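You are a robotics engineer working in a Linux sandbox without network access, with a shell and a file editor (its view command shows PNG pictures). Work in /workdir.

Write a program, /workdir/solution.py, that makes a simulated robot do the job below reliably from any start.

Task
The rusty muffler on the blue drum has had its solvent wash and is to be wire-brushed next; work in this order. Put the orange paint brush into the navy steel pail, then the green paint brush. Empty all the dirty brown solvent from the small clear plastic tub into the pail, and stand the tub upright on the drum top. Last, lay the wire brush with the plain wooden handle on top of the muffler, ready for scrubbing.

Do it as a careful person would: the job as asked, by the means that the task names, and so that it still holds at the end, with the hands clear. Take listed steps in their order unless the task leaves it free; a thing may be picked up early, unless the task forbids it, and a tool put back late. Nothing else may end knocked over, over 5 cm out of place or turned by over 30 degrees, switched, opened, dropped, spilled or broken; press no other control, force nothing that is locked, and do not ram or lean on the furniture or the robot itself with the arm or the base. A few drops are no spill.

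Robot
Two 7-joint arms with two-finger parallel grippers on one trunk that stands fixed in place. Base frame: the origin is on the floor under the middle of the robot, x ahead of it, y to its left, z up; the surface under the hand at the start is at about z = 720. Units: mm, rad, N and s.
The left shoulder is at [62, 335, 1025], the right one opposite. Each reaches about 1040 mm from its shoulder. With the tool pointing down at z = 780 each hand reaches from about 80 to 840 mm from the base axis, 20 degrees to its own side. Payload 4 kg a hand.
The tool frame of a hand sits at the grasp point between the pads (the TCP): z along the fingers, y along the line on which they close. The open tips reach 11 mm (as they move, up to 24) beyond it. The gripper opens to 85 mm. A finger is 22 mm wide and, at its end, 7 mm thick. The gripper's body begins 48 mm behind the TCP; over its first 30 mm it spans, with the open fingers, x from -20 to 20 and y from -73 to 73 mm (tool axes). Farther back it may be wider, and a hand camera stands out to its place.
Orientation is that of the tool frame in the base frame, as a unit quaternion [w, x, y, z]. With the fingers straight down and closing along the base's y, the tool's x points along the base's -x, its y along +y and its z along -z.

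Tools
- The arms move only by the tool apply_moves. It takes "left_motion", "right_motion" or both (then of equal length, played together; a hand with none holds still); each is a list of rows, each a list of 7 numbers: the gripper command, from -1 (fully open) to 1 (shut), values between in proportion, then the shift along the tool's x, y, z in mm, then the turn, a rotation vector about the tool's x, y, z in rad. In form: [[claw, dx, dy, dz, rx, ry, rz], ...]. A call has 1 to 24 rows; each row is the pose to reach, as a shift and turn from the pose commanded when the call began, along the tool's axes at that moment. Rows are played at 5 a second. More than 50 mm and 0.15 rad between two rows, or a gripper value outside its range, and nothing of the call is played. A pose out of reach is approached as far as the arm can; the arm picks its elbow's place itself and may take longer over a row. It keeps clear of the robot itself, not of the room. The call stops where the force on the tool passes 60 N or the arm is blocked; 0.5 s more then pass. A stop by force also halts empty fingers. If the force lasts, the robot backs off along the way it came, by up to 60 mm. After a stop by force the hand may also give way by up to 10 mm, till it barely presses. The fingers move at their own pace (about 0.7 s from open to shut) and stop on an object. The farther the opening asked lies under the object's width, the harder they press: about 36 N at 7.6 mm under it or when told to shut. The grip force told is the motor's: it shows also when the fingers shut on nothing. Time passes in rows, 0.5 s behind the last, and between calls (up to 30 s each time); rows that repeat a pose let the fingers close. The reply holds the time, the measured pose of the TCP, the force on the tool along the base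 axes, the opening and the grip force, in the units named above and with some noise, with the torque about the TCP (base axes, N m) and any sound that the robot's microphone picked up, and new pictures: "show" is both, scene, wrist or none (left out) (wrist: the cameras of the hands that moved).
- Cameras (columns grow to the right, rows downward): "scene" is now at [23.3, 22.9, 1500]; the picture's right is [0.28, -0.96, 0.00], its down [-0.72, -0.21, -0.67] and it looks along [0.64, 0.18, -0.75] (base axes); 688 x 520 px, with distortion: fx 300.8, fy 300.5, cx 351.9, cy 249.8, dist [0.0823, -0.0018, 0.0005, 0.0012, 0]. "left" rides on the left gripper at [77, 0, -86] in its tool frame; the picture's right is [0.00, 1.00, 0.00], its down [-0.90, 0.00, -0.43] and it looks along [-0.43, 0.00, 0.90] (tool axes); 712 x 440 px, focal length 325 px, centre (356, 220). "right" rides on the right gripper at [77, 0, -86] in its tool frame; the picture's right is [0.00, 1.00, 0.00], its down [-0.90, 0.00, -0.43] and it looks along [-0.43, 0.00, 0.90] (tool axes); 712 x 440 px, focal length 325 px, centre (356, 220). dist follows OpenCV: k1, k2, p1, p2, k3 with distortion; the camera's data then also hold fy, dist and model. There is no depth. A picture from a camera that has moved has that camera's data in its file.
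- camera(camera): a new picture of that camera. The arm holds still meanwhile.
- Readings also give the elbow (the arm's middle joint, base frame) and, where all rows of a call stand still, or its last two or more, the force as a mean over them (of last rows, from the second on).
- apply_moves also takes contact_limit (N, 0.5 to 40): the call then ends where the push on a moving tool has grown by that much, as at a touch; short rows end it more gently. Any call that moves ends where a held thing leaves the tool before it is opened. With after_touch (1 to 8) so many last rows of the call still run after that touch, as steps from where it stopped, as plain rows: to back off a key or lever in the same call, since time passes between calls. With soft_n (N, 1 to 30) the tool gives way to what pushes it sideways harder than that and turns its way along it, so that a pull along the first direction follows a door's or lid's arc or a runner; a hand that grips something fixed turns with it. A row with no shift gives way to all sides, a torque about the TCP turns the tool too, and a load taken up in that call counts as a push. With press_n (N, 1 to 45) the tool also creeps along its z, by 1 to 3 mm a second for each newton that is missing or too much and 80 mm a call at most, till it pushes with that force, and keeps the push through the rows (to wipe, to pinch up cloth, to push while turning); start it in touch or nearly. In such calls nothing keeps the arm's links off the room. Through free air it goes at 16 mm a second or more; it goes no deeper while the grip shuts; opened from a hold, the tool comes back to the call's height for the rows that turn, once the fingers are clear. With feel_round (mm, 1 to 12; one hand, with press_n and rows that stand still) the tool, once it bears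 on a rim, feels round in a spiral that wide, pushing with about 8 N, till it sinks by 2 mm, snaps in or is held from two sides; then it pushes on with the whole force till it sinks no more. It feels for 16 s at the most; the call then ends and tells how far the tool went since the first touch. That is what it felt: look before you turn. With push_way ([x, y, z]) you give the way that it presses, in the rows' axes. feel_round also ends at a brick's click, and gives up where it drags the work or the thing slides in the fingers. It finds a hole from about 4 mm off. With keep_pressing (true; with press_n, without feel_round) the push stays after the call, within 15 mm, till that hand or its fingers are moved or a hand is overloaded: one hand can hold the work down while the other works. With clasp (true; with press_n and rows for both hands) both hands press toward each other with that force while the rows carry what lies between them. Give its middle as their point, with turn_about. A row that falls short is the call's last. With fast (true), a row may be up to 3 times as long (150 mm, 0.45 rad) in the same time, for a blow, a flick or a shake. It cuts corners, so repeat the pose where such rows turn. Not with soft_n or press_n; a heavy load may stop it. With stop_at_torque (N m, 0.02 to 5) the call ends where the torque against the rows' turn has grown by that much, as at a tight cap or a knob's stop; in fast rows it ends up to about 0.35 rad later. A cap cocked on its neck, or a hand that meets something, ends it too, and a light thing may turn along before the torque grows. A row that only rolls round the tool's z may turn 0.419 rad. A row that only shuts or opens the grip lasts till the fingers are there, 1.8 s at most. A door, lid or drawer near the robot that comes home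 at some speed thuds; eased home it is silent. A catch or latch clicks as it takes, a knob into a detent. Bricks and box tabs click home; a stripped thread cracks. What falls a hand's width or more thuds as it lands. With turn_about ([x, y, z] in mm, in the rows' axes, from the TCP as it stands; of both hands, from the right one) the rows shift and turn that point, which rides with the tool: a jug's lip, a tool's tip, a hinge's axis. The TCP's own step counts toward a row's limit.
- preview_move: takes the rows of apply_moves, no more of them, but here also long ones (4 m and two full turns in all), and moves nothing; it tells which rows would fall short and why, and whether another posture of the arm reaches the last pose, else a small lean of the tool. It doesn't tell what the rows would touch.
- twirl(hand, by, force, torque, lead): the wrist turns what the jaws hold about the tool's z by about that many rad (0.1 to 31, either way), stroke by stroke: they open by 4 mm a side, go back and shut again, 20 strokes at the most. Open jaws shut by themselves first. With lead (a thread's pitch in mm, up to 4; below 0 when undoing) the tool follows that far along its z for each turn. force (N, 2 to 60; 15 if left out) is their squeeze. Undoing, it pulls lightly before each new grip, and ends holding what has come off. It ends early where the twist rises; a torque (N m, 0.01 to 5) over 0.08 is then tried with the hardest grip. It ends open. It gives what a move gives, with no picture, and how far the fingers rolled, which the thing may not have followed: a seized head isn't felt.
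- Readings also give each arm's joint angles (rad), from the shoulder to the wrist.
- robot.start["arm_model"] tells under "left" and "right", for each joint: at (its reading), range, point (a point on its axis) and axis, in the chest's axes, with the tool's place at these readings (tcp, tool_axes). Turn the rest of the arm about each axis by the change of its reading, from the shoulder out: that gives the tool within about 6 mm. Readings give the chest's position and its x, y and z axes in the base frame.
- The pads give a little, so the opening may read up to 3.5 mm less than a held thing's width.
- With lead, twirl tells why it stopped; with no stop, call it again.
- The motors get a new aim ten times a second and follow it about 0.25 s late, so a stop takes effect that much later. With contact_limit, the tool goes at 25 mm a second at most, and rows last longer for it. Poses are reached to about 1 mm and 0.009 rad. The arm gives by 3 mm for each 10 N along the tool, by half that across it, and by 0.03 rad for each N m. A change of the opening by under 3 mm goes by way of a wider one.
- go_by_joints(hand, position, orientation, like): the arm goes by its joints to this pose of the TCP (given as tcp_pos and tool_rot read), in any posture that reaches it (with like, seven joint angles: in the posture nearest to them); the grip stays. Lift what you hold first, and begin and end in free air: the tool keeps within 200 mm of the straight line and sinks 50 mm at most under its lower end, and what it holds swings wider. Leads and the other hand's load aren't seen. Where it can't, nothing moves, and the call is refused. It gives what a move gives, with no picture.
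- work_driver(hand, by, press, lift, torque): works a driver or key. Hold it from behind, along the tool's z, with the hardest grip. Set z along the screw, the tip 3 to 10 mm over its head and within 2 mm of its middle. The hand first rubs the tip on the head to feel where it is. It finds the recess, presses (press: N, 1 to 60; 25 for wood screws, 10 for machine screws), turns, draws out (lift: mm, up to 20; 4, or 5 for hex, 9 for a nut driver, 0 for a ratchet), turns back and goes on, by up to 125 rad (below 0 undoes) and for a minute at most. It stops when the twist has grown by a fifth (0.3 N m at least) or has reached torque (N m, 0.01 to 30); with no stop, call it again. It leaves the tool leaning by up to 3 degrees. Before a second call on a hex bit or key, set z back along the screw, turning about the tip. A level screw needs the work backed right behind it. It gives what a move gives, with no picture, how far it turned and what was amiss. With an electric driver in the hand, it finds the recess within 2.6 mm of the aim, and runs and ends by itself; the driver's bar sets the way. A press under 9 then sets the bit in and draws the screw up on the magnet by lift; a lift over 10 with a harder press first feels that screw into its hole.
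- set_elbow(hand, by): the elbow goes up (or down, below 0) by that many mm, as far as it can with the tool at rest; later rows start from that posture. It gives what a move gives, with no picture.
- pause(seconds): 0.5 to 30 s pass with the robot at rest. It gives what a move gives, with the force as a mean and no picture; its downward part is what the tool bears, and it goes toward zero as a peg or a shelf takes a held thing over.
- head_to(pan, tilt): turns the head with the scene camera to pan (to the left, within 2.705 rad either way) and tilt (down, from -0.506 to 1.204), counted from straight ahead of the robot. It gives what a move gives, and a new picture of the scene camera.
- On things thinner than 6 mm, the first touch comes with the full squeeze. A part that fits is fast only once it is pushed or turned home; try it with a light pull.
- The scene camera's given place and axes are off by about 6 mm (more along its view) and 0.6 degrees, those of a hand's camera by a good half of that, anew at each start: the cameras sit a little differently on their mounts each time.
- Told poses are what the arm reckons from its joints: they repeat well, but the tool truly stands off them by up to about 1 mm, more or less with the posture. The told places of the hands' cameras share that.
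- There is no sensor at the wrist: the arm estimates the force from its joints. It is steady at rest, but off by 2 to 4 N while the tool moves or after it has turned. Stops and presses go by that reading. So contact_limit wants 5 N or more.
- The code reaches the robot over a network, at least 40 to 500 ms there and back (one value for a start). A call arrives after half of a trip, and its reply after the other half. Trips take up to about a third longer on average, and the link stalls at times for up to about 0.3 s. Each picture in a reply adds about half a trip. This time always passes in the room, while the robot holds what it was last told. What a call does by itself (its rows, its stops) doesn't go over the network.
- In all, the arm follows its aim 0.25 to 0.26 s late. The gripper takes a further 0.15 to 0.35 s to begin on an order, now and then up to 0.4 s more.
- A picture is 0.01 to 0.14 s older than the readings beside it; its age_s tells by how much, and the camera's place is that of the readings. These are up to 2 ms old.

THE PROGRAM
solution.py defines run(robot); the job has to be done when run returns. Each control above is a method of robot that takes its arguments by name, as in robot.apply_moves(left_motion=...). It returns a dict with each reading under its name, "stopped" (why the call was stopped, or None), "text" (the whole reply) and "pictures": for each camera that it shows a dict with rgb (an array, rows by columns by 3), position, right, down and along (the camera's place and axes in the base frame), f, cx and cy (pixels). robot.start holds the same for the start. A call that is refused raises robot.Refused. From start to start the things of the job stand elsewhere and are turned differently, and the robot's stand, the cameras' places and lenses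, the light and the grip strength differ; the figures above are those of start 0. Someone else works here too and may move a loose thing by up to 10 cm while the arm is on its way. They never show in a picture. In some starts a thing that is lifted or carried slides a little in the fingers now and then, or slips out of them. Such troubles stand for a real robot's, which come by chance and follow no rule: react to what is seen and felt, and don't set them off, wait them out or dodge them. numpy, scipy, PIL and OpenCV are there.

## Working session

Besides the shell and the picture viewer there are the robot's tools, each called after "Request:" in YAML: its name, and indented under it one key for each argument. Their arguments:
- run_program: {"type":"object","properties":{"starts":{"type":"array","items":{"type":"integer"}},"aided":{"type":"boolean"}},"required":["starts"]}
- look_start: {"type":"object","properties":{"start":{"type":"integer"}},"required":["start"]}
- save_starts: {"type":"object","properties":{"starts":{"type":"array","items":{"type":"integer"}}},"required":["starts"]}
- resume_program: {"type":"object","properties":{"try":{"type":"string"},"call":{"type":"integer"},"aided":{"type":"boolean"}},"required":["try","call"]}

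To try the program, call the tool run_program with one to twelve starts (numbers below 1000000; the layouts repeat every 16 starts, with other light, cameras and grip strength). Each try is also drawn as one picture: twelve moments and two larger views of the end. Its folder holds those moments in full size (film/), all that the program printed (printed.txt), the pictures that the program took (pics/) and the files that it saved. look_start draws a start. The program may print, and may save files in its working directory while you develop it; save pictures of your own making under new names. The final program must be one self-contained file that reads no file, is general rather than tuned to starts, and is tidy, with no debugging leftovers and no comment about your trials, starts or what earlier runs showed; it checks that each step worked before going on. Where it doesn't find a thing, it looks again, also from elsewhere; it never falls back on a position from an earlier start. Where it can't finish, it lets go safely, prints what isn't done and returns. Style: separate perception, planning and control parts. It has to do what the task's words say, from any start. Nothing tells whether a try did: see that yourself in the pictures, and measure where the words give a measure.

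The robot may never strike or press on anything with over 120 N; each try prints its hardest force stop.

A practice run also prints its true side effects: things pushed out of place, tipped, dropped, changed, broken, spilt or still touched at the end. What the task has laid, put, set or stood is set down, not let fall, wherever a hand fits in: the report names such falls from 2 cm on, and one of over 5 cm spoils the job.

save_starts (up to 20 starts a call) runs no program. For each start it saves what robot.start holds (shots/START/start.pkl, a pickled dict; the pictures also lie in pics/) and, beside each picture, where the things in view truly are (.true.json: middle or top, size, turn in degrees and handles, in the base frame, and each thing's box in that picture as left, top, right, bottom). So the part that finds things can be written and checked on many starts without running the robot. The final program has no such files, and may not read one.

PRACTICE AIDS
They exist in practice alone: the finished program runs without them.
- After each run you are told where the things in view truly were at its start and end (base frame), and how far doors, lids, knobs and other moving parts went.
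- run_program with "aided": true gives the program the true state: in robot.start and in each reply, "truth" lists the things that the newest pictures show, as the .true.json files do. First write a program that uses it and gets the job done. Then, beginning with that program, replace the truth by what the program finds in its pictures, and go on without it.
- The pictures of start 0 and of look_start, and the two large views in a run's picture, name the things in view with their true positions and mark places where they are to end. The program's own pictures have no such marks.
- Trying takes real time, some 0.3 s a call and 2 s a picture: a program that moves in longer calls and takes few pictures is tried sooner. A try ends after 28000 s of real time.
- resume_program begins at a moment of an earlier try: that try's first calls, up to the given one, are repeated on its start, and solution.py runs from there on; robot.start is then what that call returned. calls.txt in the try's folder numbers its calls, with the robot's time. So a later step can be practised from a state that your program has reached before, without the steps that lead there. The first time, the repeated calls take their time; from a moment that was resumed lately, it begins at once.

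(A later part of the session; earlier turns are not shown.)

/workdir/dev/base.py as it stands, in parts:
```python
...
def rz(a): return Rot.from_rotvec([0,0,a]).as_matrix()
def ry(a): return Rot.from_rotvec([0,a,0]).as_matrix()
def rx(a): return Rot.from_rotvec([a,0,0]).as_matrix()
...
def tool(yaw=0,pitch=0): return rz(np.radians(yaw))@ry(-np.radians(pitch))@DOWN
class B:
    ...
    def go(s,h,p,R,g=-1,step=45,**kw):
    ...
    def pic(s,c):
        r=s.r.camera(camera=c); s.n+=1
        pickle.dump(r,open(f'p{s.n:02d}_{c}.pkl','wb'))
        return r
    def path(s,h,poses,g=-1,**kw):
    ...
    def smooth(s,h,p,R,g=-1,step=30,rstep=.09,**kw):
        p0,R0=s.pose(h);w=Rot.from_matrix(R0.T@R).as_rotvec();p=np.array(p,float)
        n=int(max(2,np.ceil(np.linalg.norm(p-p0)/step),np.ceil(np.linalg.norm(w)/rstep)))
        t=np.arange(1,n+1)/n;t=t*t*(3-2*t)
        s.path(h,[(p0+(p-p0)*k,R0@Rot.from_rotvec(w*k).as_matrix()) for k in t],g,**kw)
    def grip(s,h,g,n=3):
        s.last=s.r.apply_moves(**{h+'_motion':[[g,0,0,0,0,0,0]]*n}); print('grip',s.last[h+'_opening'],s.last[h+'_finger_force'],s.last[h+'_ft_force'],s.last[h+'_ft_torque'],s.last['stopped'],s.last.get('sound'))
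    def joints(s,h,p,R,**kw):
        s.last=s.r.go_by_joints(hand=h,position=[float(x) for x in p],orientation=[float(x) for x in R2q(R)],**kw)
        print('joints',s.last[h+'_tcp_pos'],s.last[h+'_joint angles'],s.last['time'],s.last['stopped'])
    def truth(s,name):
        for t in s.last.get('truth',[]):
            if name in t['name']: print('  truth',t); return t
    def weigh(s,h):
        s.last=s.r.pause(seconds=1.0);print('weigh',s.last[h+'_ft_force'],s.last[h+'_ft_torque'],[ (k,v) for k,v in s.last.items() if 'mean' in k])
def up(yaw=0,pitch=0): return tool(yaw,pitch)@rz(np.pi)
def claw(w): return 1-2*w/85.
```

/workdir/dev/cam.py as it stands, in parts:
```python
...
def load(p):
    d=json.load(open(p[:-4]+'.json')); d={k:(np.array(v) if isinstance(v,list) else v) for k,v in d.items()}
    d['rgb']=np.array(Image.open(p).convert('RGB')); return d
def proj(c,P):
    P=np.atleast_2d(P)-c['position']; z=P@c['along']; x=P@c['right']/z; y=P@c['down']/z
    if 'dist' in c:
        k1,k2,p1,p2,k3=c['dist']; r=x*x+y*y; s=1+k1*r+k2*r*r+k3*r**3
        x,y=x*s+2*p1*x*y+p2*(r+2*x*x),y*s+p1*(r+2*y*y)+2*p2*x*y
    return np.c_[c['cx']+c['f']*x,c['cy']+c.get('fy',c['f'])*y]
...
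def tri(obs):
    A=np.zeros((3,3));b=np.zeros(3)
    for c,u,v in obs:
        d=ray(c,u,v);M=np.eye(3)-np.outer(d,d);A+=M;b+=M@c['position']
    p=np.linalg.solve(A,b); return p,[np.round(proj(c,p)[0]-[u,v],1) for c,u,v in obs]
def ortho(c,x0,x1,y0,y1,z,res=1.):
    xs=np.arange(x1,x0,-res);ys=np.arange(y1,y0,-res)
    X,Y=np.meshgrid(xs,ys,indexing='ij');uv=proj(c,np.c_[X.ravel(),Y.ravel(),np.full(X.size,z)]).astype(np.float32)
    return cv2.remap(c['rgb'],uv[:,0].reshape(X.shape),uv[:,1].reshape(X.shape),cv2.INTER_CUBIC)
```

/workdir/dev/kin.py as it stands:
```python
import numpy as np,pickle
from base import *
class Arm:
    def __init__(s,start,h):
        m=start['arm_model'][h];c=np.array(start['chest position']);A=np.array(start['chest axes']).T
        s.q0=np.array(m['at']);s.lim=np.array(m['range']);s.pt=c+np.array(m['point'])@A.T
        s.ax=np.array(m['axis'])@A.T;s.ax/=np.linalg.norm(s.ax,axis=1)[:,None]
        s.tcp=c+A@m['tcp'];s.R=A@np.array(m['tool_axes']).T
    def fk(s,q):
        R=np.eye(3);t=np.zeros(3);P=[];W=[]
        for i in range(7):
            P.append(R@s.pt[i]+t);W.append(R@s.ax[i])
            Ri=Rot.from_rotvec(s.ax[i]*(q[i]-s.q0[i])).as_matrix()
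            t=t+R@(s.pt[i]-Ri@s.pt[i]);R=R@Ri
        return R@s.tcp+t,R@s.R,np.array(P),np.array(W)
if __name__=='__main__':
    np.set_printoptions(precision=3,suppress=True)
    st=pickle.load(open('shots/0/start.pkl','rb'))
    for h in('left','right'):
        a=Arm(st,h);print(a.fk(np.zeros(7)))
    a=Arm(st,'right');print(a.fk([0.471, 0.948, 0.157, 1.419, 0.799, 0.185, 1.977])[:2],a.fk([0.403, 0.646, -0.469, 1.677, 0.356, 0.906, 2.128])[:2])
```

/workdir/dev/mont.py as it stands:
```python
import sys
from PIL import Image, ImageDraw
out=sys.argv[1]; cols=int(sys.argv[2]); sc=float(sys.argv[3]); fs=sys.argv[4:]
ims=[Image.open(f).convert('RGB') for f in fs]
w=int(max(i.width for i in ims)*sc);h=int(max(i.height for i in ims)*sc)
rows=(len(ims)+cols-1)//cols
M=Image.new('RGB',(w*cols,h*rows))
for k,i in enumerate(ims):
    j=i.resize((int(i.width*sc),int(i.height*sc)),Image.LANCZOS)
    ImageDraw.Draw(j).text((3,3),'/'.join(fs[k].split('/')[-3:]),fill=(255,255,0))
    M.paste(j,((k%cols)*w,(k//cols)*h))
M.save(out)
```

View /workdir/dev/a.png

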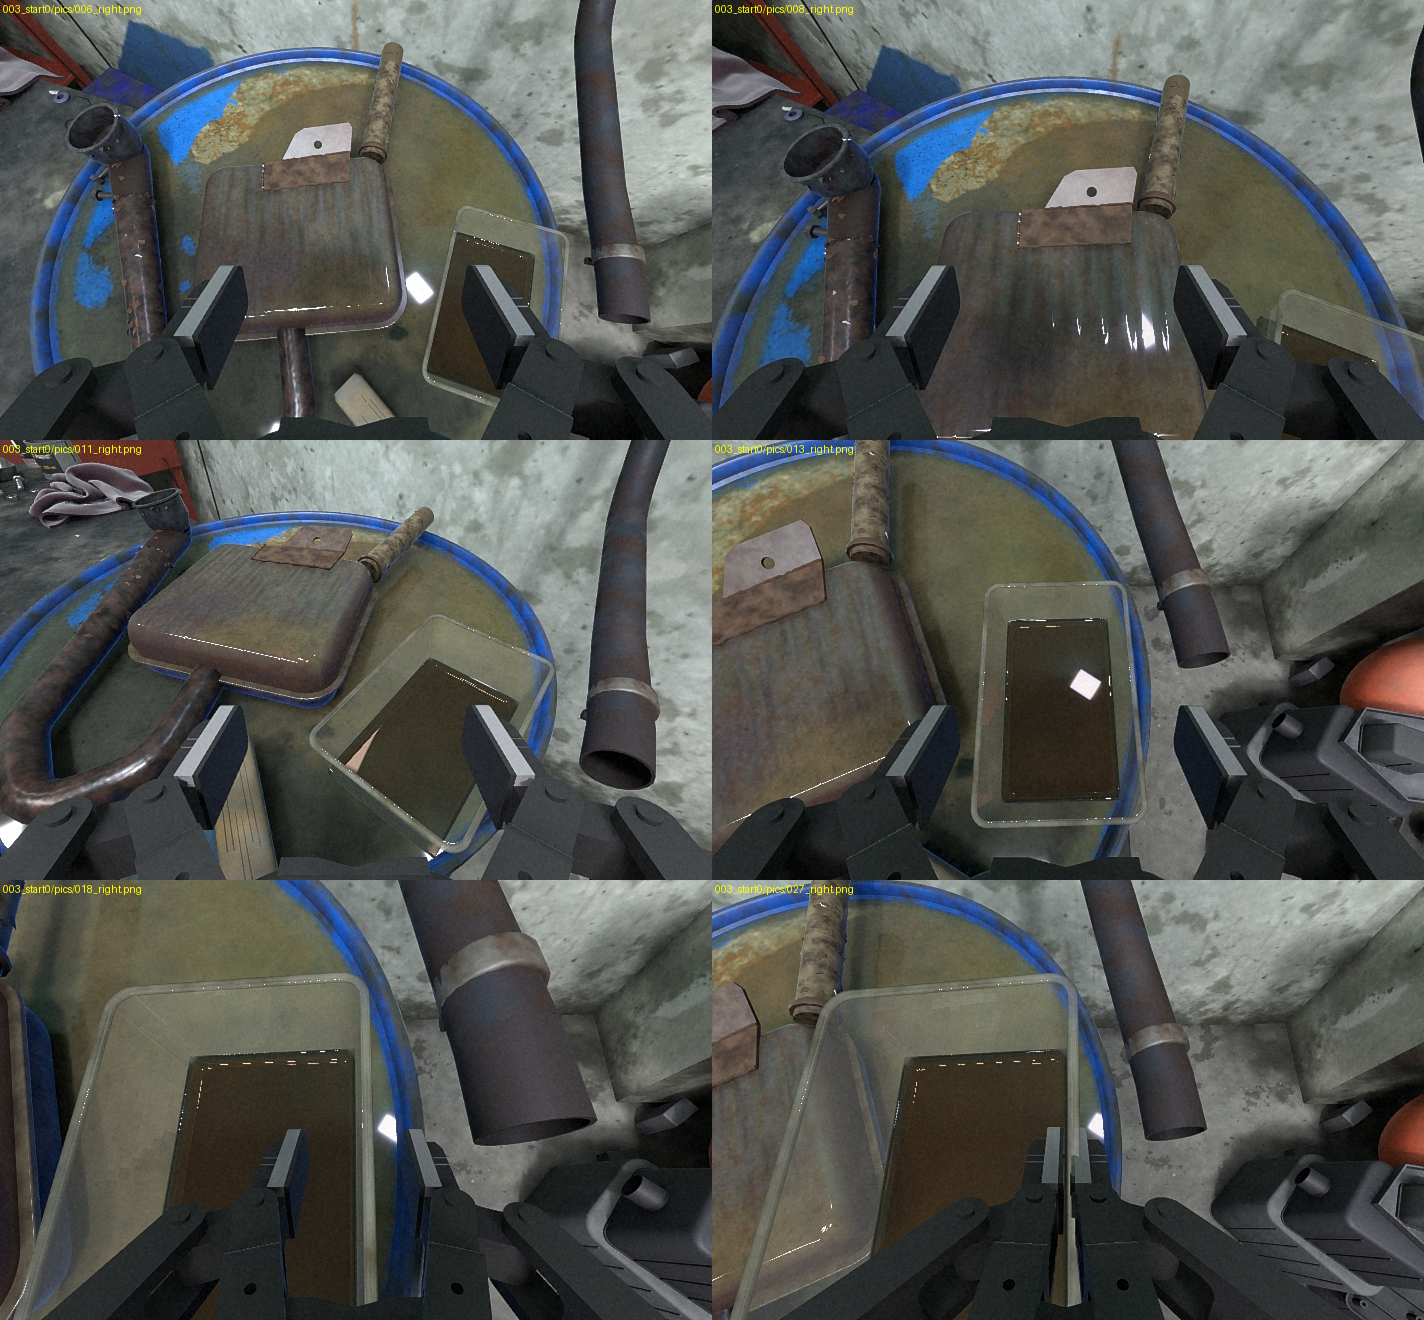

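```bash
cd /workdir && cat > dev/t2.py <<'E'
from cam import *
P='runs/003_start0/pics/'
a,b,c,d,e,f=[load(P+f'{n}_right.png') for n in('006','008','011','013','018','027')]
np.set_printoptions(precision=1,suppress=True)
print('hanging pipe end',tri([(a,626,320),(c,618,329),(d,492,222),(e,535,254),(f,464,255)]))
print('bracket hole',tri([(a,318,145),(b,380,191),(c,315,99),(d,56,123)]))
print('bracket corner',tri([(a,264,190),(b,307,247),(c,251,118)]))
print('bracket corner2',tri([(a,349,182),(b,418,243),(c,334,127),(d,114,159)]))
print('tail',tri([(a,393,48),(b,466,81),(c,425,73)]))
print('flange',tri([(a,93,129),(b,103,152),(c,163,55)]))
z=load(P+'004_right.png')
Image.fromarray(np.hstack([ortho(z,600,1250,-250,450,789),ortho(z,600,1250,-250,450,735)])).save('dev/a.png')
E
python3 dev/t2.py; cat dev/base.py > solution.py; cat >> solution.py <<'E'
def run(robot):
    b=B(robot);h='right'
    b.last=robot.pause(seconds=.5)
    p,R=b.pose(h)
    G=rx(np.radians(7))@up(0,45); gp=np.array([5,-49,58-13.])
    lip=np.array([81,50,58.]);phi=np.radians(45)
    corners=np.array([[sx*a,sy*w,z] for sx in(-1,1) for sy in(-1,1) for a,w,z in((77,46,0),(84,53,58))])
    pail=np.array([411,376,870.]);az=np.radians(60)
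    def pose(th):
        T=Rot.from_rotvec(np.array([-np.sin(phi),np.cos(phi),0])*np.radians(th)).as_matrix()
        z=(T@G)[:,2];T=rz(az-np.arctan2(z[1],z[0]))@T
        low=((corners-lip)@T.T)[:,2].min()
        L=pail+[0,0,25-low]
        return L+T@(gp-lip),T@G
    b.smooth(h,[700,-100,950],rz(.3)@G,g=1,step=20)
    b.smooth(h,*pose(0),g=1,step=20);b.pic(h);b.truth('tub');b.weigh(h)
    for a,c in((0,45),(45,65),(65,80),(80,95),(95,115)):
        b.path(h,[pose(t) for t in np.arange(a+1.25,c+.1,1.25)],g=1);b.pic(h);b.pic('scene');b.weigh(h);b.truth('tub')
    b.last=robot.pause(seconds=3)
    b.pic('left')
    b.path(h,[pose(t) for t in np.arange(112,-1,-4)],g=1);b.pic(h);b.weigh(h)
    b.smooth(h,[700,-100,950],rz(.3)@G,g=1,step=25)
    b.smooth(h,[930,-163,785],G,g=1,step=25);b.pic(h);b.weigh(h);b.truth('tub')
    b.smooth(h,[930,-163,755],G,g=1,step=2,contact_limit=6);b.truth('tub')
    print(b.last['text'])
    b.grip(h,claw(35));b.truth('tub')
    p,R=b.pose(h)
    b.smooth(h,p+[-50,-5,100],R,g=claw(35));b.grip(h,-1);b.go(h,[880,-120,880],up(0,45)); b.pic(h)
    b.go('left',[380,380,1050],tool());b.pic('left')
E
```

```text
hanging pipe end (array([ 950.1, -220.2,  776.4]), [array([1.2, 1. ]), array([2.1, 1.5]), array([-0.6, -1. ]), array([-2.3, -0.3]), array([-1.7, -0.1])])
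bracket hole (array([1021.4,  104. ,  793.7]), [array([-0.5, -0.2]), array([0. , 1.7]), array([2.9, 1.8]), array([-6.9, -1.4])])
bracket corner (array([953.9, 135.7, 789.5]), [array([-1.1,  0.2]), array([-0.4,  1.2]), array([ 1.6, -0.5])])
bracket corner2 (array([996.5,  58.9, 785. ]), [array([ 0.5, -1.3]), array([2.5, 0.2]), array([-1.4,  3.1]), array([-3.8, -1.6])])
tail (array([1214.9,   78.7,  774.4]), [array([-0.4, -0.2]), array([0.2, 0.4]), array([ 0.2, -0.1])])
flange (array([952.8, 317.4, 812.1]), [array([ 2.3, -2.3]), array([ 3. , -0.1]), array([-4.3,  0.2])])
```

Request:
resume_program:
  try: "003_start0"
  call: 23
  aided: true

```text
start 0: the program crashed; ended at 59 s after 7 calls; force stops 0; side effects: tub is still touched; picture: runs/004_start0/film.png
truly, at the start (base frame, mm): orange paint brush middle [550.0, -14.0, 726.0], turned -90.0 degrees; navy steel pail middle [411.0, 376.0, 795.0], turned -142.0 degrees; green paint brush middle [414.0, -25.0, 726.0], turned -126.0 degrees; clear plastic tub middle [926.0, -115.0, 749.0], turned -89.0 degrees; wooden wire brush middle [757.0, -110.0, 738.0], turned 62.0 degrees; rusty muffler middle [919.0, 136.0, 767.0], turned -66.0 degrees
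truly, at the end (base frame, mm): orange paint brush middle [550.0, -14.0, 726.0], turned -90.0 degrees; navy steel pail middle [411.0, 376.0, 795.0], turned -142.0 degrees; green paint brush middle [414.0, -25.0, 726.0], turned -126.0 degrees; clear plastic tub middle [447.0, 285.0, 958.0], turned -7.0 degrees; wooden wire brush middle [757.0, -110.0, 738.0], turned 62.0 degrees; rusty muffler middle [919.0, 136.0, 767.0], turned -66.0 degrees
path right [-0.3 -0.1 -0.7] 0.002 None [-0.126, 0.686, -0.682, 1.721, -1.618, -0.295, 1.742] [-0.1, -1.2, -2.1] 2.8 46.5
path right [0.3 0.9 1.6] 0.004 None [0.476, 0.791, -0.822, 1.653, -1.546, -0.428, 1.737] [0.0, -0.7, -2.2] 2.8 51.6
  truth {'name': 'clear plastic tub', 'centre': [402.0, 283.0, 925.0], 'size': [106.0, 169.0, 58.0], 'yaw': -37.0, 'tilt': 0, 'foot_top_z': [896.0, 955.0]}
weigh [0.1, -0.5, -2.4] [0.25, -0.1, 0.06] [('left_mean force', [-1.82, -0.57, 0.22]), ('right_mean force', [-0.12, -0.41, -2.34])]
path right [ -8.5 -15.1  -7.3] 0.168 None [0.517, 1.239, -1.67, 0.977, -1.566, -1.379, 3.056] [1.6, -1.4, -4.4] 2.8 58.7
Traceback (most recent call last):
  File "solution.py", line 72, in run
    b.path(h,[pose(t) for t in np.arange(a+1.25,c+.1,1.25)],g=1);b.pic(h);b.pic('scene');b.weigh(h);b.truth('tub')
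    ~~~~~~^^^^^^^^^^^^^^^^^^^^^^^^^^^^^^^^^^^^^^^^^^^^^^^^^^^^^^
  File "solution.py", line 34, in path
    s.last=s.r.apply_moves(**{h+'_motion':[[float(x) for x in r] for r in rows]},**kw)
           ~~~~~~~~~~~~~~~^^^^^^^^^^^^^^^^^^^^^^^^^^^^^^^^^^^^^^^^^^^^^^^^^^^^^^^^^^^^
Refused: row 1 steps farther than a row can; nothing moved
```

View /workdir/dev/a.png

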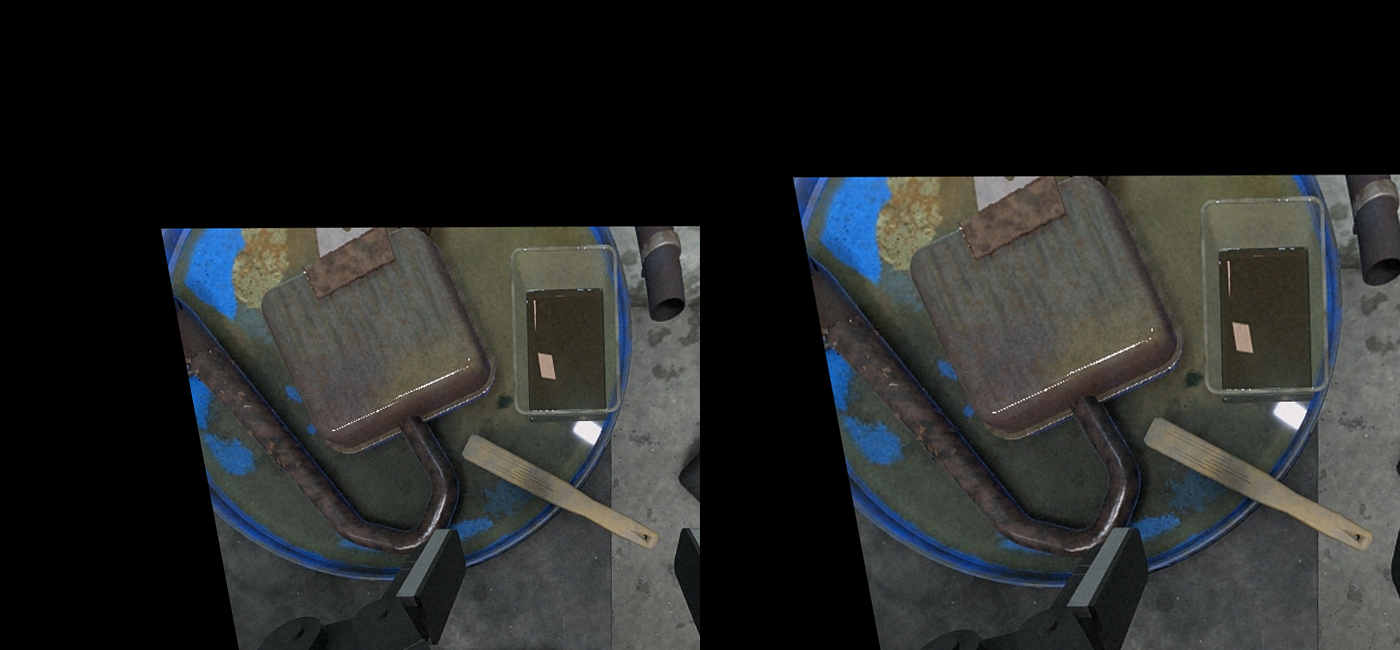

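```bash
cd /workdir && cat > dev/t3.py <<'E'
from kin import *
np.set_printoptions(precision=2,suppress=True,linewidth=150)
st=pickle.load(open('shots/0/start.pkl','rb'))
def ik(a,q,p,R,W,pull=None):
    for it in range(30):
        t,Rt,P,A=a.fk(q);e=np.r_[(p-t)/300,Rot.from_matrix(R@Rt.T).as_rotvec()]
        if np.linalg.norm(e)<1e-3:break
        J=np.vstack([np.cross(A,t-P).T/300,A.T])
        q=q+W*(J.T@np.linalg.solve((J*W)@J.T+1e-4*np.eye(6),e))
    return q
def track(a,q,p,R,W):
    p0,R0,_,_=a.fk(q);w=Rot.from_matrix(R0.T@R).as_rotvec()
    for k in np.linspace(0,1,30)[1:]: q=ik(a,q,p0+(p-p0)*k,R0@Rot.from_rotvec(w*k).as_matrix(),W)
    return q
def swivel(a,q):
    _,_,P,_=a.fk(q);s,e,w=P[1],P[3],P[5];u=(w-s)/np.linalg.norm(w-s);z=np.array([0,0,1.])-u*u[2];z/=np.linalg.norm(z);l=np.cross(z,u)
    return round(np.degrees(np.arctan2((e-s)@l,(e-s)@z)))
seqs=[('right',[[0.087, 0.288, -0.52, 1.251, 0.143, 1.639, 2.56],[0.403, 0.646, -0.469, 1.677, 0.356, 0.906, 2.128],[0.36, 0.876, -0.422, 1.304, 0.372, 1.042, 2.306],[0.239, 1.166, -0.421, 0.459, 0.382, 1.555, 2.721],[0.515, 0.81, 0.077, 1.714, 0.899, 0.227, 1.82],[0.237, 1.173, -0.501, 0.393, 0.457, 1.623, 2.719]]),
('right',[[1.018, 0.745, 1.1, 1.468, -0.784, 0.737, 0.19],[0.707, 0.972, 0.689, 1.091, -1.065, 0.459, 0.618],[0.634, 1.189, 0.569, 0.817, -1.126, 0.349, 0.672],[-0.51, 1.47, -1.187, 1.477, -0.086, -0.208, 1.438],[0.101, 1.096, -0.583, 1.018, -1.812, -0.642, 2.002],[0.002, 1.143, -0.501, 1.141, -1.662, -0.394, 1.806],[0.019, 1.349, -0.604, 0.836, -1.778, -0.454, 2.084],[-0.019, 1.189, -0.679, 0.944, -1.834, -0.562, 2.136],[-0.126, 0.686, -0.682, 1.721, -1.618, -0.295, 1.742],[0.476, 0.791, -0.822, 1.653, -1.546, -0.428, 1.737],[0.517, 1.239, -1.67, 0.977, -1.566, -1.379, 3.056]]),
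('left',[[0.471, 0.04, -0.061, 1.292, 0.003, 1.81, 2.611],[1.646, -0.278, 1.548, 1.822, 0.283, 1.337, 2.976],[1.36, -0.468, 1.114, 2.133, 0.44, 1.257, 2.705],[1.534, -0.721, 1.211, 1.405, 0.716, 1.93, 3.012]])]
for h,s in seqs:
    a=Arm(st,h);s=np.array(s);print(h)
    for q0,q1 in zip(s,s[1:]):
        p,R,_,_=a.fk(q1);q=track(a,q0,p,R,np.ones(7));print(swivel(a,q0),swivel(a,q1),swivel(a,q),q1,q)
from cam import *
P='runs/003_start0/pics/'
a,b,c,d,e,f=[load(P+f'{n}_right.png') for n in('006','008','011','013','018','027')]
print('clamp',tri([(a,617,253),(c,623,252),(d,473,140),(e,487,70),(f,444,158)]))
s=load('shots/0/pics/000_scene.png');print(proj(s,np.array([[950,-220,776.]])))
E
python3 dev/t3.py
```

```text
right
-12 -17 -16 [ 0.4   0.65 -0.47  1.68  0.36  0.91  2.13] [ 0.41  0.64 -0.45  1.68  0.34  0.9   2.14]
-17 -20 -20 [ 0.36  0.88 -0.42  1.3   0.37  1.04  2.31] [ 0.35  0.88 -0.44  1.3   0.39  1.05  2.3 ]
-20 -25 -24 [ 0.24  1.17 -0.42  0.46  0.38  1.55  2.72] [ 0.24  1.17 -0.41  0.46  0.37  1.55  2.72]
-25 2 4 [0.52 0.81 0.08 1.71 0.9  0.23 1.82] [0.55 0.81 0.13 1.72 0.79 0.2  1.92]
2 -30 -29 [ 0.24  1.17 -0.5   0.39  0.46  1.62  2.72] [ 0.24  1.17 -0.49  0.39  0.45  1.62  2.72]
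right
42 32 32 [ 0.71  0.97  0.69  1.09 -1.06  0.46  0.62] [ 0.71  0.97  0.69  1.09 -1.07  0.46  0.62]
32 29 30 [ 0.63  1.19  0.57  0.82 -1.13  0.35  0.67] [ 0.64  1.19  0.59  0.82 -1.15  0.36  0.68]
29 -69 -72 [-0.51  1.47 -1.19  1.48 -0.09 -0.21  1.44] [-0.52  1.49 -1.22  1.48 -0.21 -0.21  1.59]
-69 -31 -30 [ 0.1   1.1  -0.58  1.02 -1.81 -0.64  2.  ] [ 0.11  1.09 -0.57  1.02 -1.83 -0.63  2.01]
-31 -27 -27 [ 0.    1.14 -0.5   1.14 -1.66 -0.39  1.81] [ 0.    1.14 -0.5   1.14 -1.66 -0.39  1.81]
-27 -35 -35 [ 0.02  1.35 -0.6   0.84 -1.78 -0.45  2.08] [ 0.02  1.35 -0.6   0.84 -1.78 -0.45  2.08]
-35 -37 -36 [-0.02  1.19 -0.68  0.94 -1.83 -0.56  2.14] [-0.02  1.19 -0.67  0.94 -1.84 -0.56  2.14]
-37 -25 -25 [-0.13  0.69 -0.68  1.72 -1.62 -0.29  1.74] [-0.13  0.69 -0.68  1.72 -1.62 -0.3   1.74]
-25 -33 -33 [ 0.48  0.79 -0.82  1.65 -1.55 -0.43  1.74] [ 0.47  0.79 -0.83  1.65 -1.54 -0.43  1.74]
-33 -88 -56 [ 0.52  1.24 -1.67  0.98 -1.57 -1.38  3.06] [ 0.54  1.02 -1.15  0.98 -2.07 -1.1   3.14]
left
0 22 -1 [ 1.65 -0.28  1.55  1.82  0.28  1.34  2.98] [ 0.11  0.05  0.29  1.8  -0.02  1.3   3.32]
22 37 29 [ 1.36 -0.47  1.11  2.13  0.44  1.26  2.71] [ 1.23 -0.37  1.1   2.13  0.35  1.2   2.85]
37 70 57 [ 1.53 -0.72  1.21  1.41  0.72  1.93  3.01] [ 1.47 -0.6   1.35  1.41  0.6   1.83  3.15]
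clamp (array([1012.86, -210.23,  782.53]), [array([ 5.1, -1.4]), array([4.6, 1.4]), array([-2.7,  0.7]), array([-3.7, 10.3]), array([-4. , -1.4])])
[[490.11 212.91]]
```

```bash
cd /workdir && cat > dev/kin2.py <<'E'
class Kin:
    def __init__(s,start,h):
        m=start['arm_model'][h];c=np.array(start['chest position']);A=np.array(start['chest axes']).T
        s.q0=np.array(m['at']);s.lim=np.array(m['range']);s.pt=c+np.array(m['point'])@A.T
        s.ax=np.array(m['axis'])@A.T;s.ax/=np.linalg.norm(s.ax,axis=1)[:,None]
        s.tcp=c+A@m['tcp'];s.R=Rot.from_matrix(A@np.array(m['tool_axes']).T).as_matrix()
        s.K=[np.cross(np.eye(3),a) for a in s.ax]
    def fk(s,q):
        n=len(q);R=np.tile(np.eye(3),(n,1,1));t=np.zeros((n,3));P=[];W=[]
        for i in range(7):
            P.append(R@s.pt[i]+t);W.append(R@s.ax[i]);a=(q[:,i]-s.q0[i])[:,None,None]
            R=R@(np.eye(3)+np.sin(a)*s.K[i]+(1-np.cos(a))*(s.K[i]@s.K[i]));t=P[-1]-R@s.pt[i]
        return R@s.tcp+t,R@s.R,np.stack(P,1),np.stack(W,1)
    def solve(s,q,p,R,its):
        for _ in range(its):
            t,Rt,P,A=s.fk(q);e=np.c_[(p-t)/300,Rot.from_matrix(R@Rt.transpose(0,2,1)).as_rotvec()]
            Jt=np.concatenate([np.cross(A,t[:,None]-P)/300,A],2)
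            d=(Jt@np.linalg.solve(Jt.transpose(0,2,1)@Jt+1e-3*np.eye(6),e[...,None]))[...,0]
            q=q+d/np.maximum(1,np.abs(d).max(1,keepdims=True)/.5)
        return q,np.linalg.norm(e,axis=1)
    def posture(s,p,R):
        q=np.random.default_rng(0).uniform(s.lim[:,0],s.lim[:,1],(300,7))*[.5,1,.5,1,.5,1,1]
        q,e=s.solve(q,np.array(p,float),R,40);q=(q+np.pi)%(2*np.pi)-np.pi
        m=np.minimum(q-s.lim[:,0],s.lim[:,1]-q).min(1);P=s.fk(q)[2]
        sc=np.where((e<1e-2)&(m>0),P[:,3,2]+200*np.minimum(m,.8)-30*np.abs(q[:,[0,2,4]]).sum(1),-1e9);return [float(x) for x in q[sc.argmax()]]
E
cat dev/base.py dev/kin2.py > solution.py; cat >> solution.py <<'E'
def run(robot):
    b=B(robot);K={h:Kin(robot.start,h) for h in('left','right')}
    def J(h,p,R): b.joints(h,p,R,like=K[h].posture(p,R))
    J('right',[400,-400,1150],up(0,20))
    h='left'
    pail=np.array(b.truth('pail')['centre']);pail[2]=720
    for name,L,s,az,slope in(('orange',187,-12,10,52),('green',242,0,120,60)):
        t=b.truth(name);T=rz(np.radians(t['yaw']));c=np.array([*t['centre'][:2],726.])
        G=tool(0,15); gp=np.array([s,0,0])-G[:,2]*20+[0,0,3]
        R=T@G;p=c+T@gp
        J(h,[p[0],p[1],1020],R)
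        b.go(h,p-R[:,2]*130,R);b.pic(h)
        b.go(h,p+[0,0,25],R,g=claw(40))
        b.smooth(h,p-[0,0,10],R,g=claw(40),step=2,contact_limit=5);print(b.last[h+'_tcp_pos'],p)
        b.go(h,p,R,g=claw(40));b.grip(h,1,5);b.pic(h);b.truth(name)
        b.smooth(h,p+[0,0,60],R,g=1,step=15);b.truth(name);b.weigh(h)
        sl=np.radians(slope);T2=rz(np.radians(az+180))@ry(sl);u=rz(np.radians(az))[:,0]
        foot=pail+u*(90-8-143/np.tan(sl))+[0,0,8]
        p2=foot+T2@(gp-[L/2,0,0]);R2=T2@G
        b.smooth(h,[p[0],p[1]+50,1000],R,g=1)
        b.smooth(h,p2+[0,0,190],R2,g=1);b.pic(h);b.pic('scene');b.truth(name)
        b.smooth(h,p2+[0,0,30]-u*8,R2,g=1,contact_limit=8)
        b.smooth(h,p2,R2,g=1,step=3,contact_limit=5);b.truth(name);b.pic(h);b.pic('scene');b.weigh(h)
        b.grip(h,claw(38));b.truth(name)
        b.smooth(h,p2-R2[:,2]*35,R2,g=claw(38),step=10);b.smooth(h,p2-R2[:,2]*35+[0,0,180],R2,g=claw(38));b.truth(name);b.pic(h)
    J(h,[330,560,1150],tool(-70,10));b.pic(h)
    h='right'
    J(h,[700,-120,1000],up(0,35))
    t=b.truth('tub')
    c=np.array(t['centre']);T=rz(np.radians(t['yaw']+90))
    G=rx(np.radians(7))@up(0,45); gp=np.array([-5,-49,58-13.])
    R=T@G;p=np.array([c[0],c[1],720])+T@gp
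    b.go(h,p-R[:,2]*70,R,g=claw(34))
    b.smooth(h,p,R,g=claw(34),contact_limit=8)
    b.grip(h,1,5);b.truth('tub');b.pic(h)
    b.smooth(h,p+[-20,0,90],R,g=1,step=10);b.truth('tub')
    lip=np.array([81,50,58.]);phi=np.radians(45)
    corners=np.array([[sx*a,sy*w,z] for sx in(-1,1) for sy in(-1,1) for a,w,z in((77,46,0),(84,53,58))])
    az=np.radians(60)
    def pose(th):
        T=Rot.from_rotvec(np.array([-np.sin(phi),np.cos(phi),0])*np.radians(th)).as_matrix()
        z=(T@G)[:,2];T=rz(az-np.arctan2(z[1],z[0]))@T
        low=((corners-lip)@T.T)[:,2].min()
        L=pail+[0,0,150+np.interp(th,[30,60],[90,50])-low]
        return L+T@(gp-lip),T@G
    b.smooth(h,[700,-100,1000],rz(.3)@G,g=1,step=20)
    b.smooth(h,*pose(0),g=1,step=20);b.pic(h);b.truth('tub');b.weigh(h)
    for a,c in((0,45),(45,65),(65,80),(80,95),(95,115)):
        b.path(h,[pose(t) for t in np.arange(a+1.25,c+.1,1.25)],g=1);b.pic(h);b.pic('left');b.weigh(h);b.truth('tub')
    b.last=robot.pause(seconds=3)
    b.path(h,[pose(t) for t in np.arange(112,-1,-3)],g=1);b.pic(h);b.weigh(h)
    b.smooth(h,[700,-100,1000],rz(.3)@G,g=1,step=25);b.pic('left')
    b.smooth(h,p+[-20,0,90],R,g=1)
    b.smooth(h,p+[0,5,20],R,g=1,step=25);b.pic(h);b.weigh(h);b.truth('tub')
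    b.smooth(h,p+[0,5,-10],R,g=1,step=2,contact_limit=6);b.truth('tub')
    b.grip(h,claw(30));b.truth('tub')
    p,R=b.pose(h)
    b.smooth(h,p-R[:,2]*90,R,g=claw(30));b.go(h,[880,-120,880],up(0,45)); b.pic(h)
    b.go(h,[720,-130,900],up(50,30)); b.pic(h)
    t=b.truth('wire');T=rz(np.radians(t['yaw']));c=np.array([*t['centre'][:2],720.])
    G=up(0,45);gp=np.array([-65,0,36.]);p=c+T@gp;R=T@G
    b.go(h,p+[0,0,60],R,g=claw(50));b.smooth(h,p,R,g=claw(50),contact_limit=6);b.grip(h,1,5);b.pic(h);b.truth('wire')
    b.smooth(h,p+[0,0,120],R,g=1,step=15);b.truth('wire');b.weigh(h)
    T2=rz(np.radians(45));p2=np.array([923,89,789])+T2@(gp-[25,0,0]);R2=T2@G
    b.smooth(h,p2+[0,0,40],R2,g=1);b.pic(h)
    b.smooth(h,p2-[0,0,8],R2,g=1,step=2,contact_limit=5);b.truth('wire');b.grip(h,claw(50));b.truth('wire')
    b.smooth(h,p2+[-40,-40,90],R2,g=claw(50));b.pic(h);b.weigh(h);b.truth('wire')
E
```

```text
(no output)
```

Request:
run_program:
  starts: [0]
  aided: true

```text
start 0: the program crashed; ended at 54 s after 18 calls; force stops 0; side effects: none; picture: runs/005_start0/film.png
truly, at the start (base frame, mm): orange paint brush middle [550.0, -14.0, 726.0], turned -90.0 degrees; navy steel pail middle [411.0, 376.0, 795.0], turned -142.0 degrees; green paint brush middle [414.0, -25.0, 726.0], turned -126.0 degrees; clear plastic tub middle [926.0, -115.0, 749.0], turned -89.0 degrees; wooden wire brush middle [757.0, -110.0, 738.0], turned 62.0 degrees; rusty muffler middle [919.0, 136.0, 767.0], turned -66.0 degrees
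truly, at the end (base frame, mm): orange paint brush middle [547.0, 61.0, 726.0], turned -96.0 degrees; navy steel pail middle [411.0, 376.0, 795.0], turned -142.0 degrees; green paint brush middle [414.0, -25.0, 726.0], turned -126.0 degrees; clear plastic tub middle [926.0, -115.0, 749.0], turned -89.0 degrees; wooden wire brush middle [757.0, -110.0, 738.0], turned 62.0 degrees; rusty muffler middle [919.0, 136.0, 767.0], turned -66.0 degrees
 1.461, -0.208, 0.658, -1.881] [-1.7, 0.2, 10.6] 40.8
grip 0.0 25.7 [-0.5, -1.9, 14.9] [0.32, 0.02, 0.08] None None
  truth {'name': 'orange paint brush', 'centre': [550.0, 59.0, 729.0], 'size': [187.0, 28.0, 12.0], 'yaw': -96.0, 'tilt': 3, 'foot_top_z': [718.0, 739.0]}
path left [  1.2   1.  -30.8] 0.014 stopped in row 4 (left hand): the held thing left the tool; the commanded pose is now the measured one [0.391, 0.876, -0.127, 1.473, -0.213, 0.675, -1.883] [1.9, -0.4, 2.4] 0.0 33.3
  truth {'name': 'orange paint brush', 'centre': [547.0, 61.0, 726.0], 'size': [187.0, 28.0, 12.0], 'yaw': -96.0, 'tilt': 0, 'foot_top_z': [720.0, 733.0]}
weigh [0.9, -1.8, 0.9] [0.31, 0.17, -0.04] [('left_mean force', [1.19, -2.06, 0.52]), ('right_mean force', [-1.9, 0.67, 4.72])]
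path left [0.2 0.  0.1] 0.004 None [0.312, 0.567, -0.115, 1.271, -0.194, 1.206, -1.915] [-1.4, -1.2, -0.5] 0.0 37.4
path left [0.1 0.1 0.9] 0.004 None [0.113, -0.185, 0.171, 2.33, 0.278, 0.365, -0.339] [0.3, -1.7, 1.9] 0.0 41.9
  truth {'name': 'orange paint brush', 'centre': [547.0, 61.0, 726.0], 'size': [187.0, 28.0, 12.0], 'yaw': -96.0, 'tilt': 0, 'foot_top_z': [720.0, 733.0]}
path left [ 3.9  1.2 62. ] 0.004 None [-2.089, -0.483, -1.506, 2.532, -1.712, 0.632, 1.756] [-0.9, 1.0, -1.7] 0.0 51.4
path left [-1.9 -0.3 74.4] 0.01 None [-2.126, -0.541, -1.503, 2.531, -1.705, 0.7, 1.751] [0.3, 0.5, 0.1] 0.0 53.2
Traceback (most recent call last):
  File "solution.py", line 102, in run
    b.smooth(h,p2,R2,g=1,step=3,contact_limit=5);b.truth(name);b.pic(h);b.pic('scene');b.weigh(h)
    ~~~~~~~~^^^^^^^^^^^^^^^^^^^^^^^^^^^^^^^^^^^^
  File "solution.py", line 42, in smooth
    s.path(h,[(p0+(p-p0)*k,R0@Rot.from_rotvec(w*k).as_matrix()) for k in t],g,**kw)
    ~~~~~~^^^^^^^^^^^^^^^^^^^^^^^^^^^^^^^^^^^^^^^^^^^^^^^^^^^^^^^^^^^^^^^^^^^^^^^^^
  File "solution.py", line 34, in path
    s.last=s.r.apply_moves(**{h+'_motion':[[float(x) for x in r] for r in rows]},**kw)
           ~~~~~~~~~~~~~~~^^^^^^^^^^^^^^^^^^^^^^^^^^^^^^^^^^^^^^^^^^^^^^^^^^^^^^^^^^^^
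Refused: row 1 steps farther than a row can; nothing moved
```

```bash
cd /workdir && head -12 runs/005_start0/printed.txt | cut -c1-330; P=runs/005_start0/pics; python3 dev/mont.py dev/a.png 2 1 $(ls $P/*_left.png | sed -n '2p;3p')
```

```text
joints [399.9, -399.7, 1150.3] [-0.091, -0.175, 0.157, 1.737, -0.059, 1.237, 0.262] 7.5 None
  truth {'name': 'navy steel pail', 'centre': [411.0, 376.0, 795.0], 'size': [190.0, 190.0, 150.0], 'yaw': -142.0, 'tilt': 0, 'foot_top_z': [720.0, 870.0]}
  truth {'name': 'orange paint brush', 'centre': [550.0, -14.0, 726.0], 'size': [187.0, 28.0, 12.0], 'yaw': -90.0, 'tilt': 0, 'foot_top_z': [720.0, 733.0]}
joints [550.0, 3.0, 1019.7] [0.401, 0.611, -0.122, 1.131, -0.164, 1.283, -2.032] 21.7 None
go left [550.  37. 874.] -> [549.7, 37.1, 874.5] None [0.318, 0.71, -0.155, 1.449, -0.178, 0.887, -1.895] [0.3, -0.1, -2.1] 85.2
go left [550.   3. 773.] -> [550.4, 3.1, 772.7] None [0.379, 0.892, -0.147, 1.463, -0.201, 0.684, -1.885] [-0.8, 0.2, -2.4] 40.0
path left [-0.1 -0.3 17.6] 0.003 stopped in row 12 (left hand): the force on the tool changed by as much as was asked; the commanded pose now lies on the row's line, as far along as the tool got [0.384, 0.92, -0.141, 1.468, -0.202, 0.653, -1.876] [2.2, -0.1, 1.2] 40.0 28.3
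[549.9, 2.9, 755.9] [550.           3.1763809  748.31851653]
go left [550.   3. 748.] -> [550.3, 2.2, 755.5] None [0.386, 0.923, -0.138, 1.461, -0.208, 0.658, -1.881] [-1.7, 0.2, 10.6] 40.8
grip 0.0 25.7 [-0.5, -1.9, 14.9] [0.32, 0.02, 0.08] None None
  truth {'name': 'orange paint brush', 'centre': [550.0, 59.0, 729.0], 'size': [187.0, 28.0, 12.0], 'yaw': -96.0, 'tilt': 3, 'foot_top_z': [718.0, 739.0]}
path left [  1.2   1.  -30.8] 0.014 stopped in row 4 (left hand): the held thing left the tool; the commanded pose is now the measured one [0.391, 0.876, -0.127, 1.473, -0.213, 0.675, -1.883] [1.9, -0.4, 2.4] 0.0 33.3
```

View /workdir/dev/a.png

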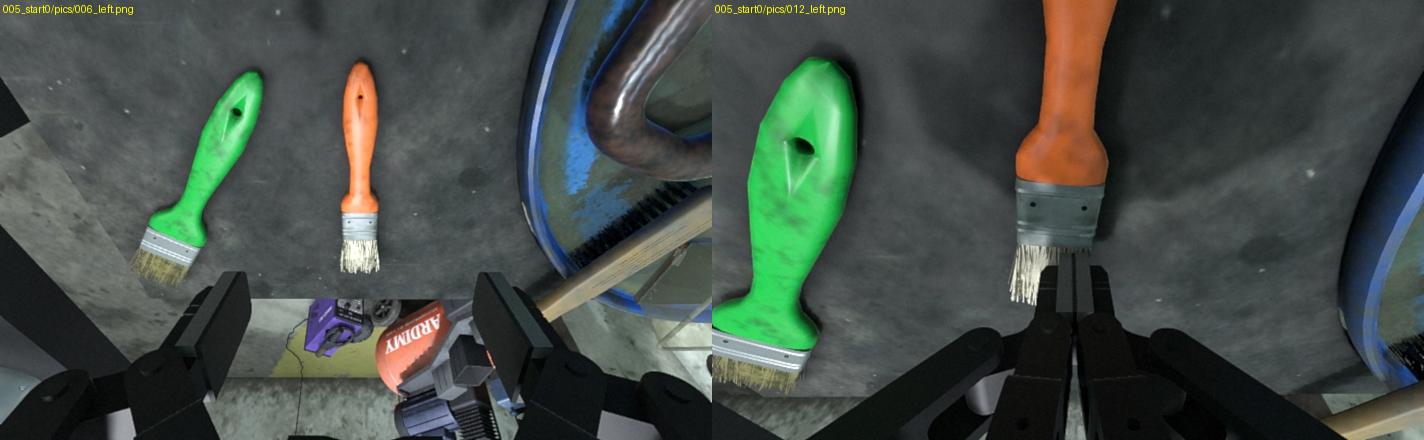

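```bash
cd /workdir && cat > dev/t4.py <<'E'
from cam import *
z=load('runs/003_start0/pics/004_right.png');z2=load('runs/003_start0/pics/006_right.png')
rows=[]
for c in (z,z2):
    L=np.log(cv2.GaussianBlur(c['rgb'].astype(np.float32),(0,0),1)+10);r,g,b=L[...,0],L[...,1],L[...,2]
    fs=[r+b-2*g,3*r-1.5*g-.5*b,r-g-b]
    rows.append(np.hstack([cv2.resize((np.clip((f-np.percentile(f,2))/(np.percentile(f,99)-np.percentile(f,2)),0,1)*255).astype(np.uint8),None,fx=.7,fy=.7,interpolation=cv2.INTER_AREA) for f in fs]))
top=cv2.cvtColor(np.vstack(rows),cv2.COLOR_GRAY2RGB)
def rect(c,cen,yaw,z,H=340):
    d=np.array([np.cos(np.radians(yaw)),np.sin(np.radians(yaw)),0]);n=np.array([-d[1],d[0],0])
    s=np.arange(-H,H);S,T=np.meshgrid(s,-s)
    uv=proj(c,np.array([*cen,z])+S.reshape(-1,1)*d+T.reshape(-1,1)*n).astype(np.float32)
    im=cv2.remap(c['rgb'],uv[:,0].reshape(S.shape),uv[:,1].reshape(S.shape),cv2.INTER_CUBIC);im=np.clip(im*1.5,0,255).astype(np.uint8)
    for i in range(-300,301,50):
        cv2.putText(im,str(i),(H+i-12,12),0,.35,(255,255,0));cv2.putText(im,str(i),(2,H-i+4),0,.35,(255,255,0))
        for j in range(-300,301,50): cv2.drawMarker(im,(H+i,H+j),(255,255,0),0,4)
    return im
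bot=np.hstack([rect(z,(923,89),24,757),rect(z2,(923,89),24,757)])
M=np.zeros((top.shape[0]+bot.shape[0],top.shape[1],3),np.uint8);M[:top.shape[0]]=top;M[top.shape[0]:,:bot.shape[1]]=bot
Image.fromarray(M).save('dev/a.png')
E
python3 dev/t4.py
```

```text
(no output)
```

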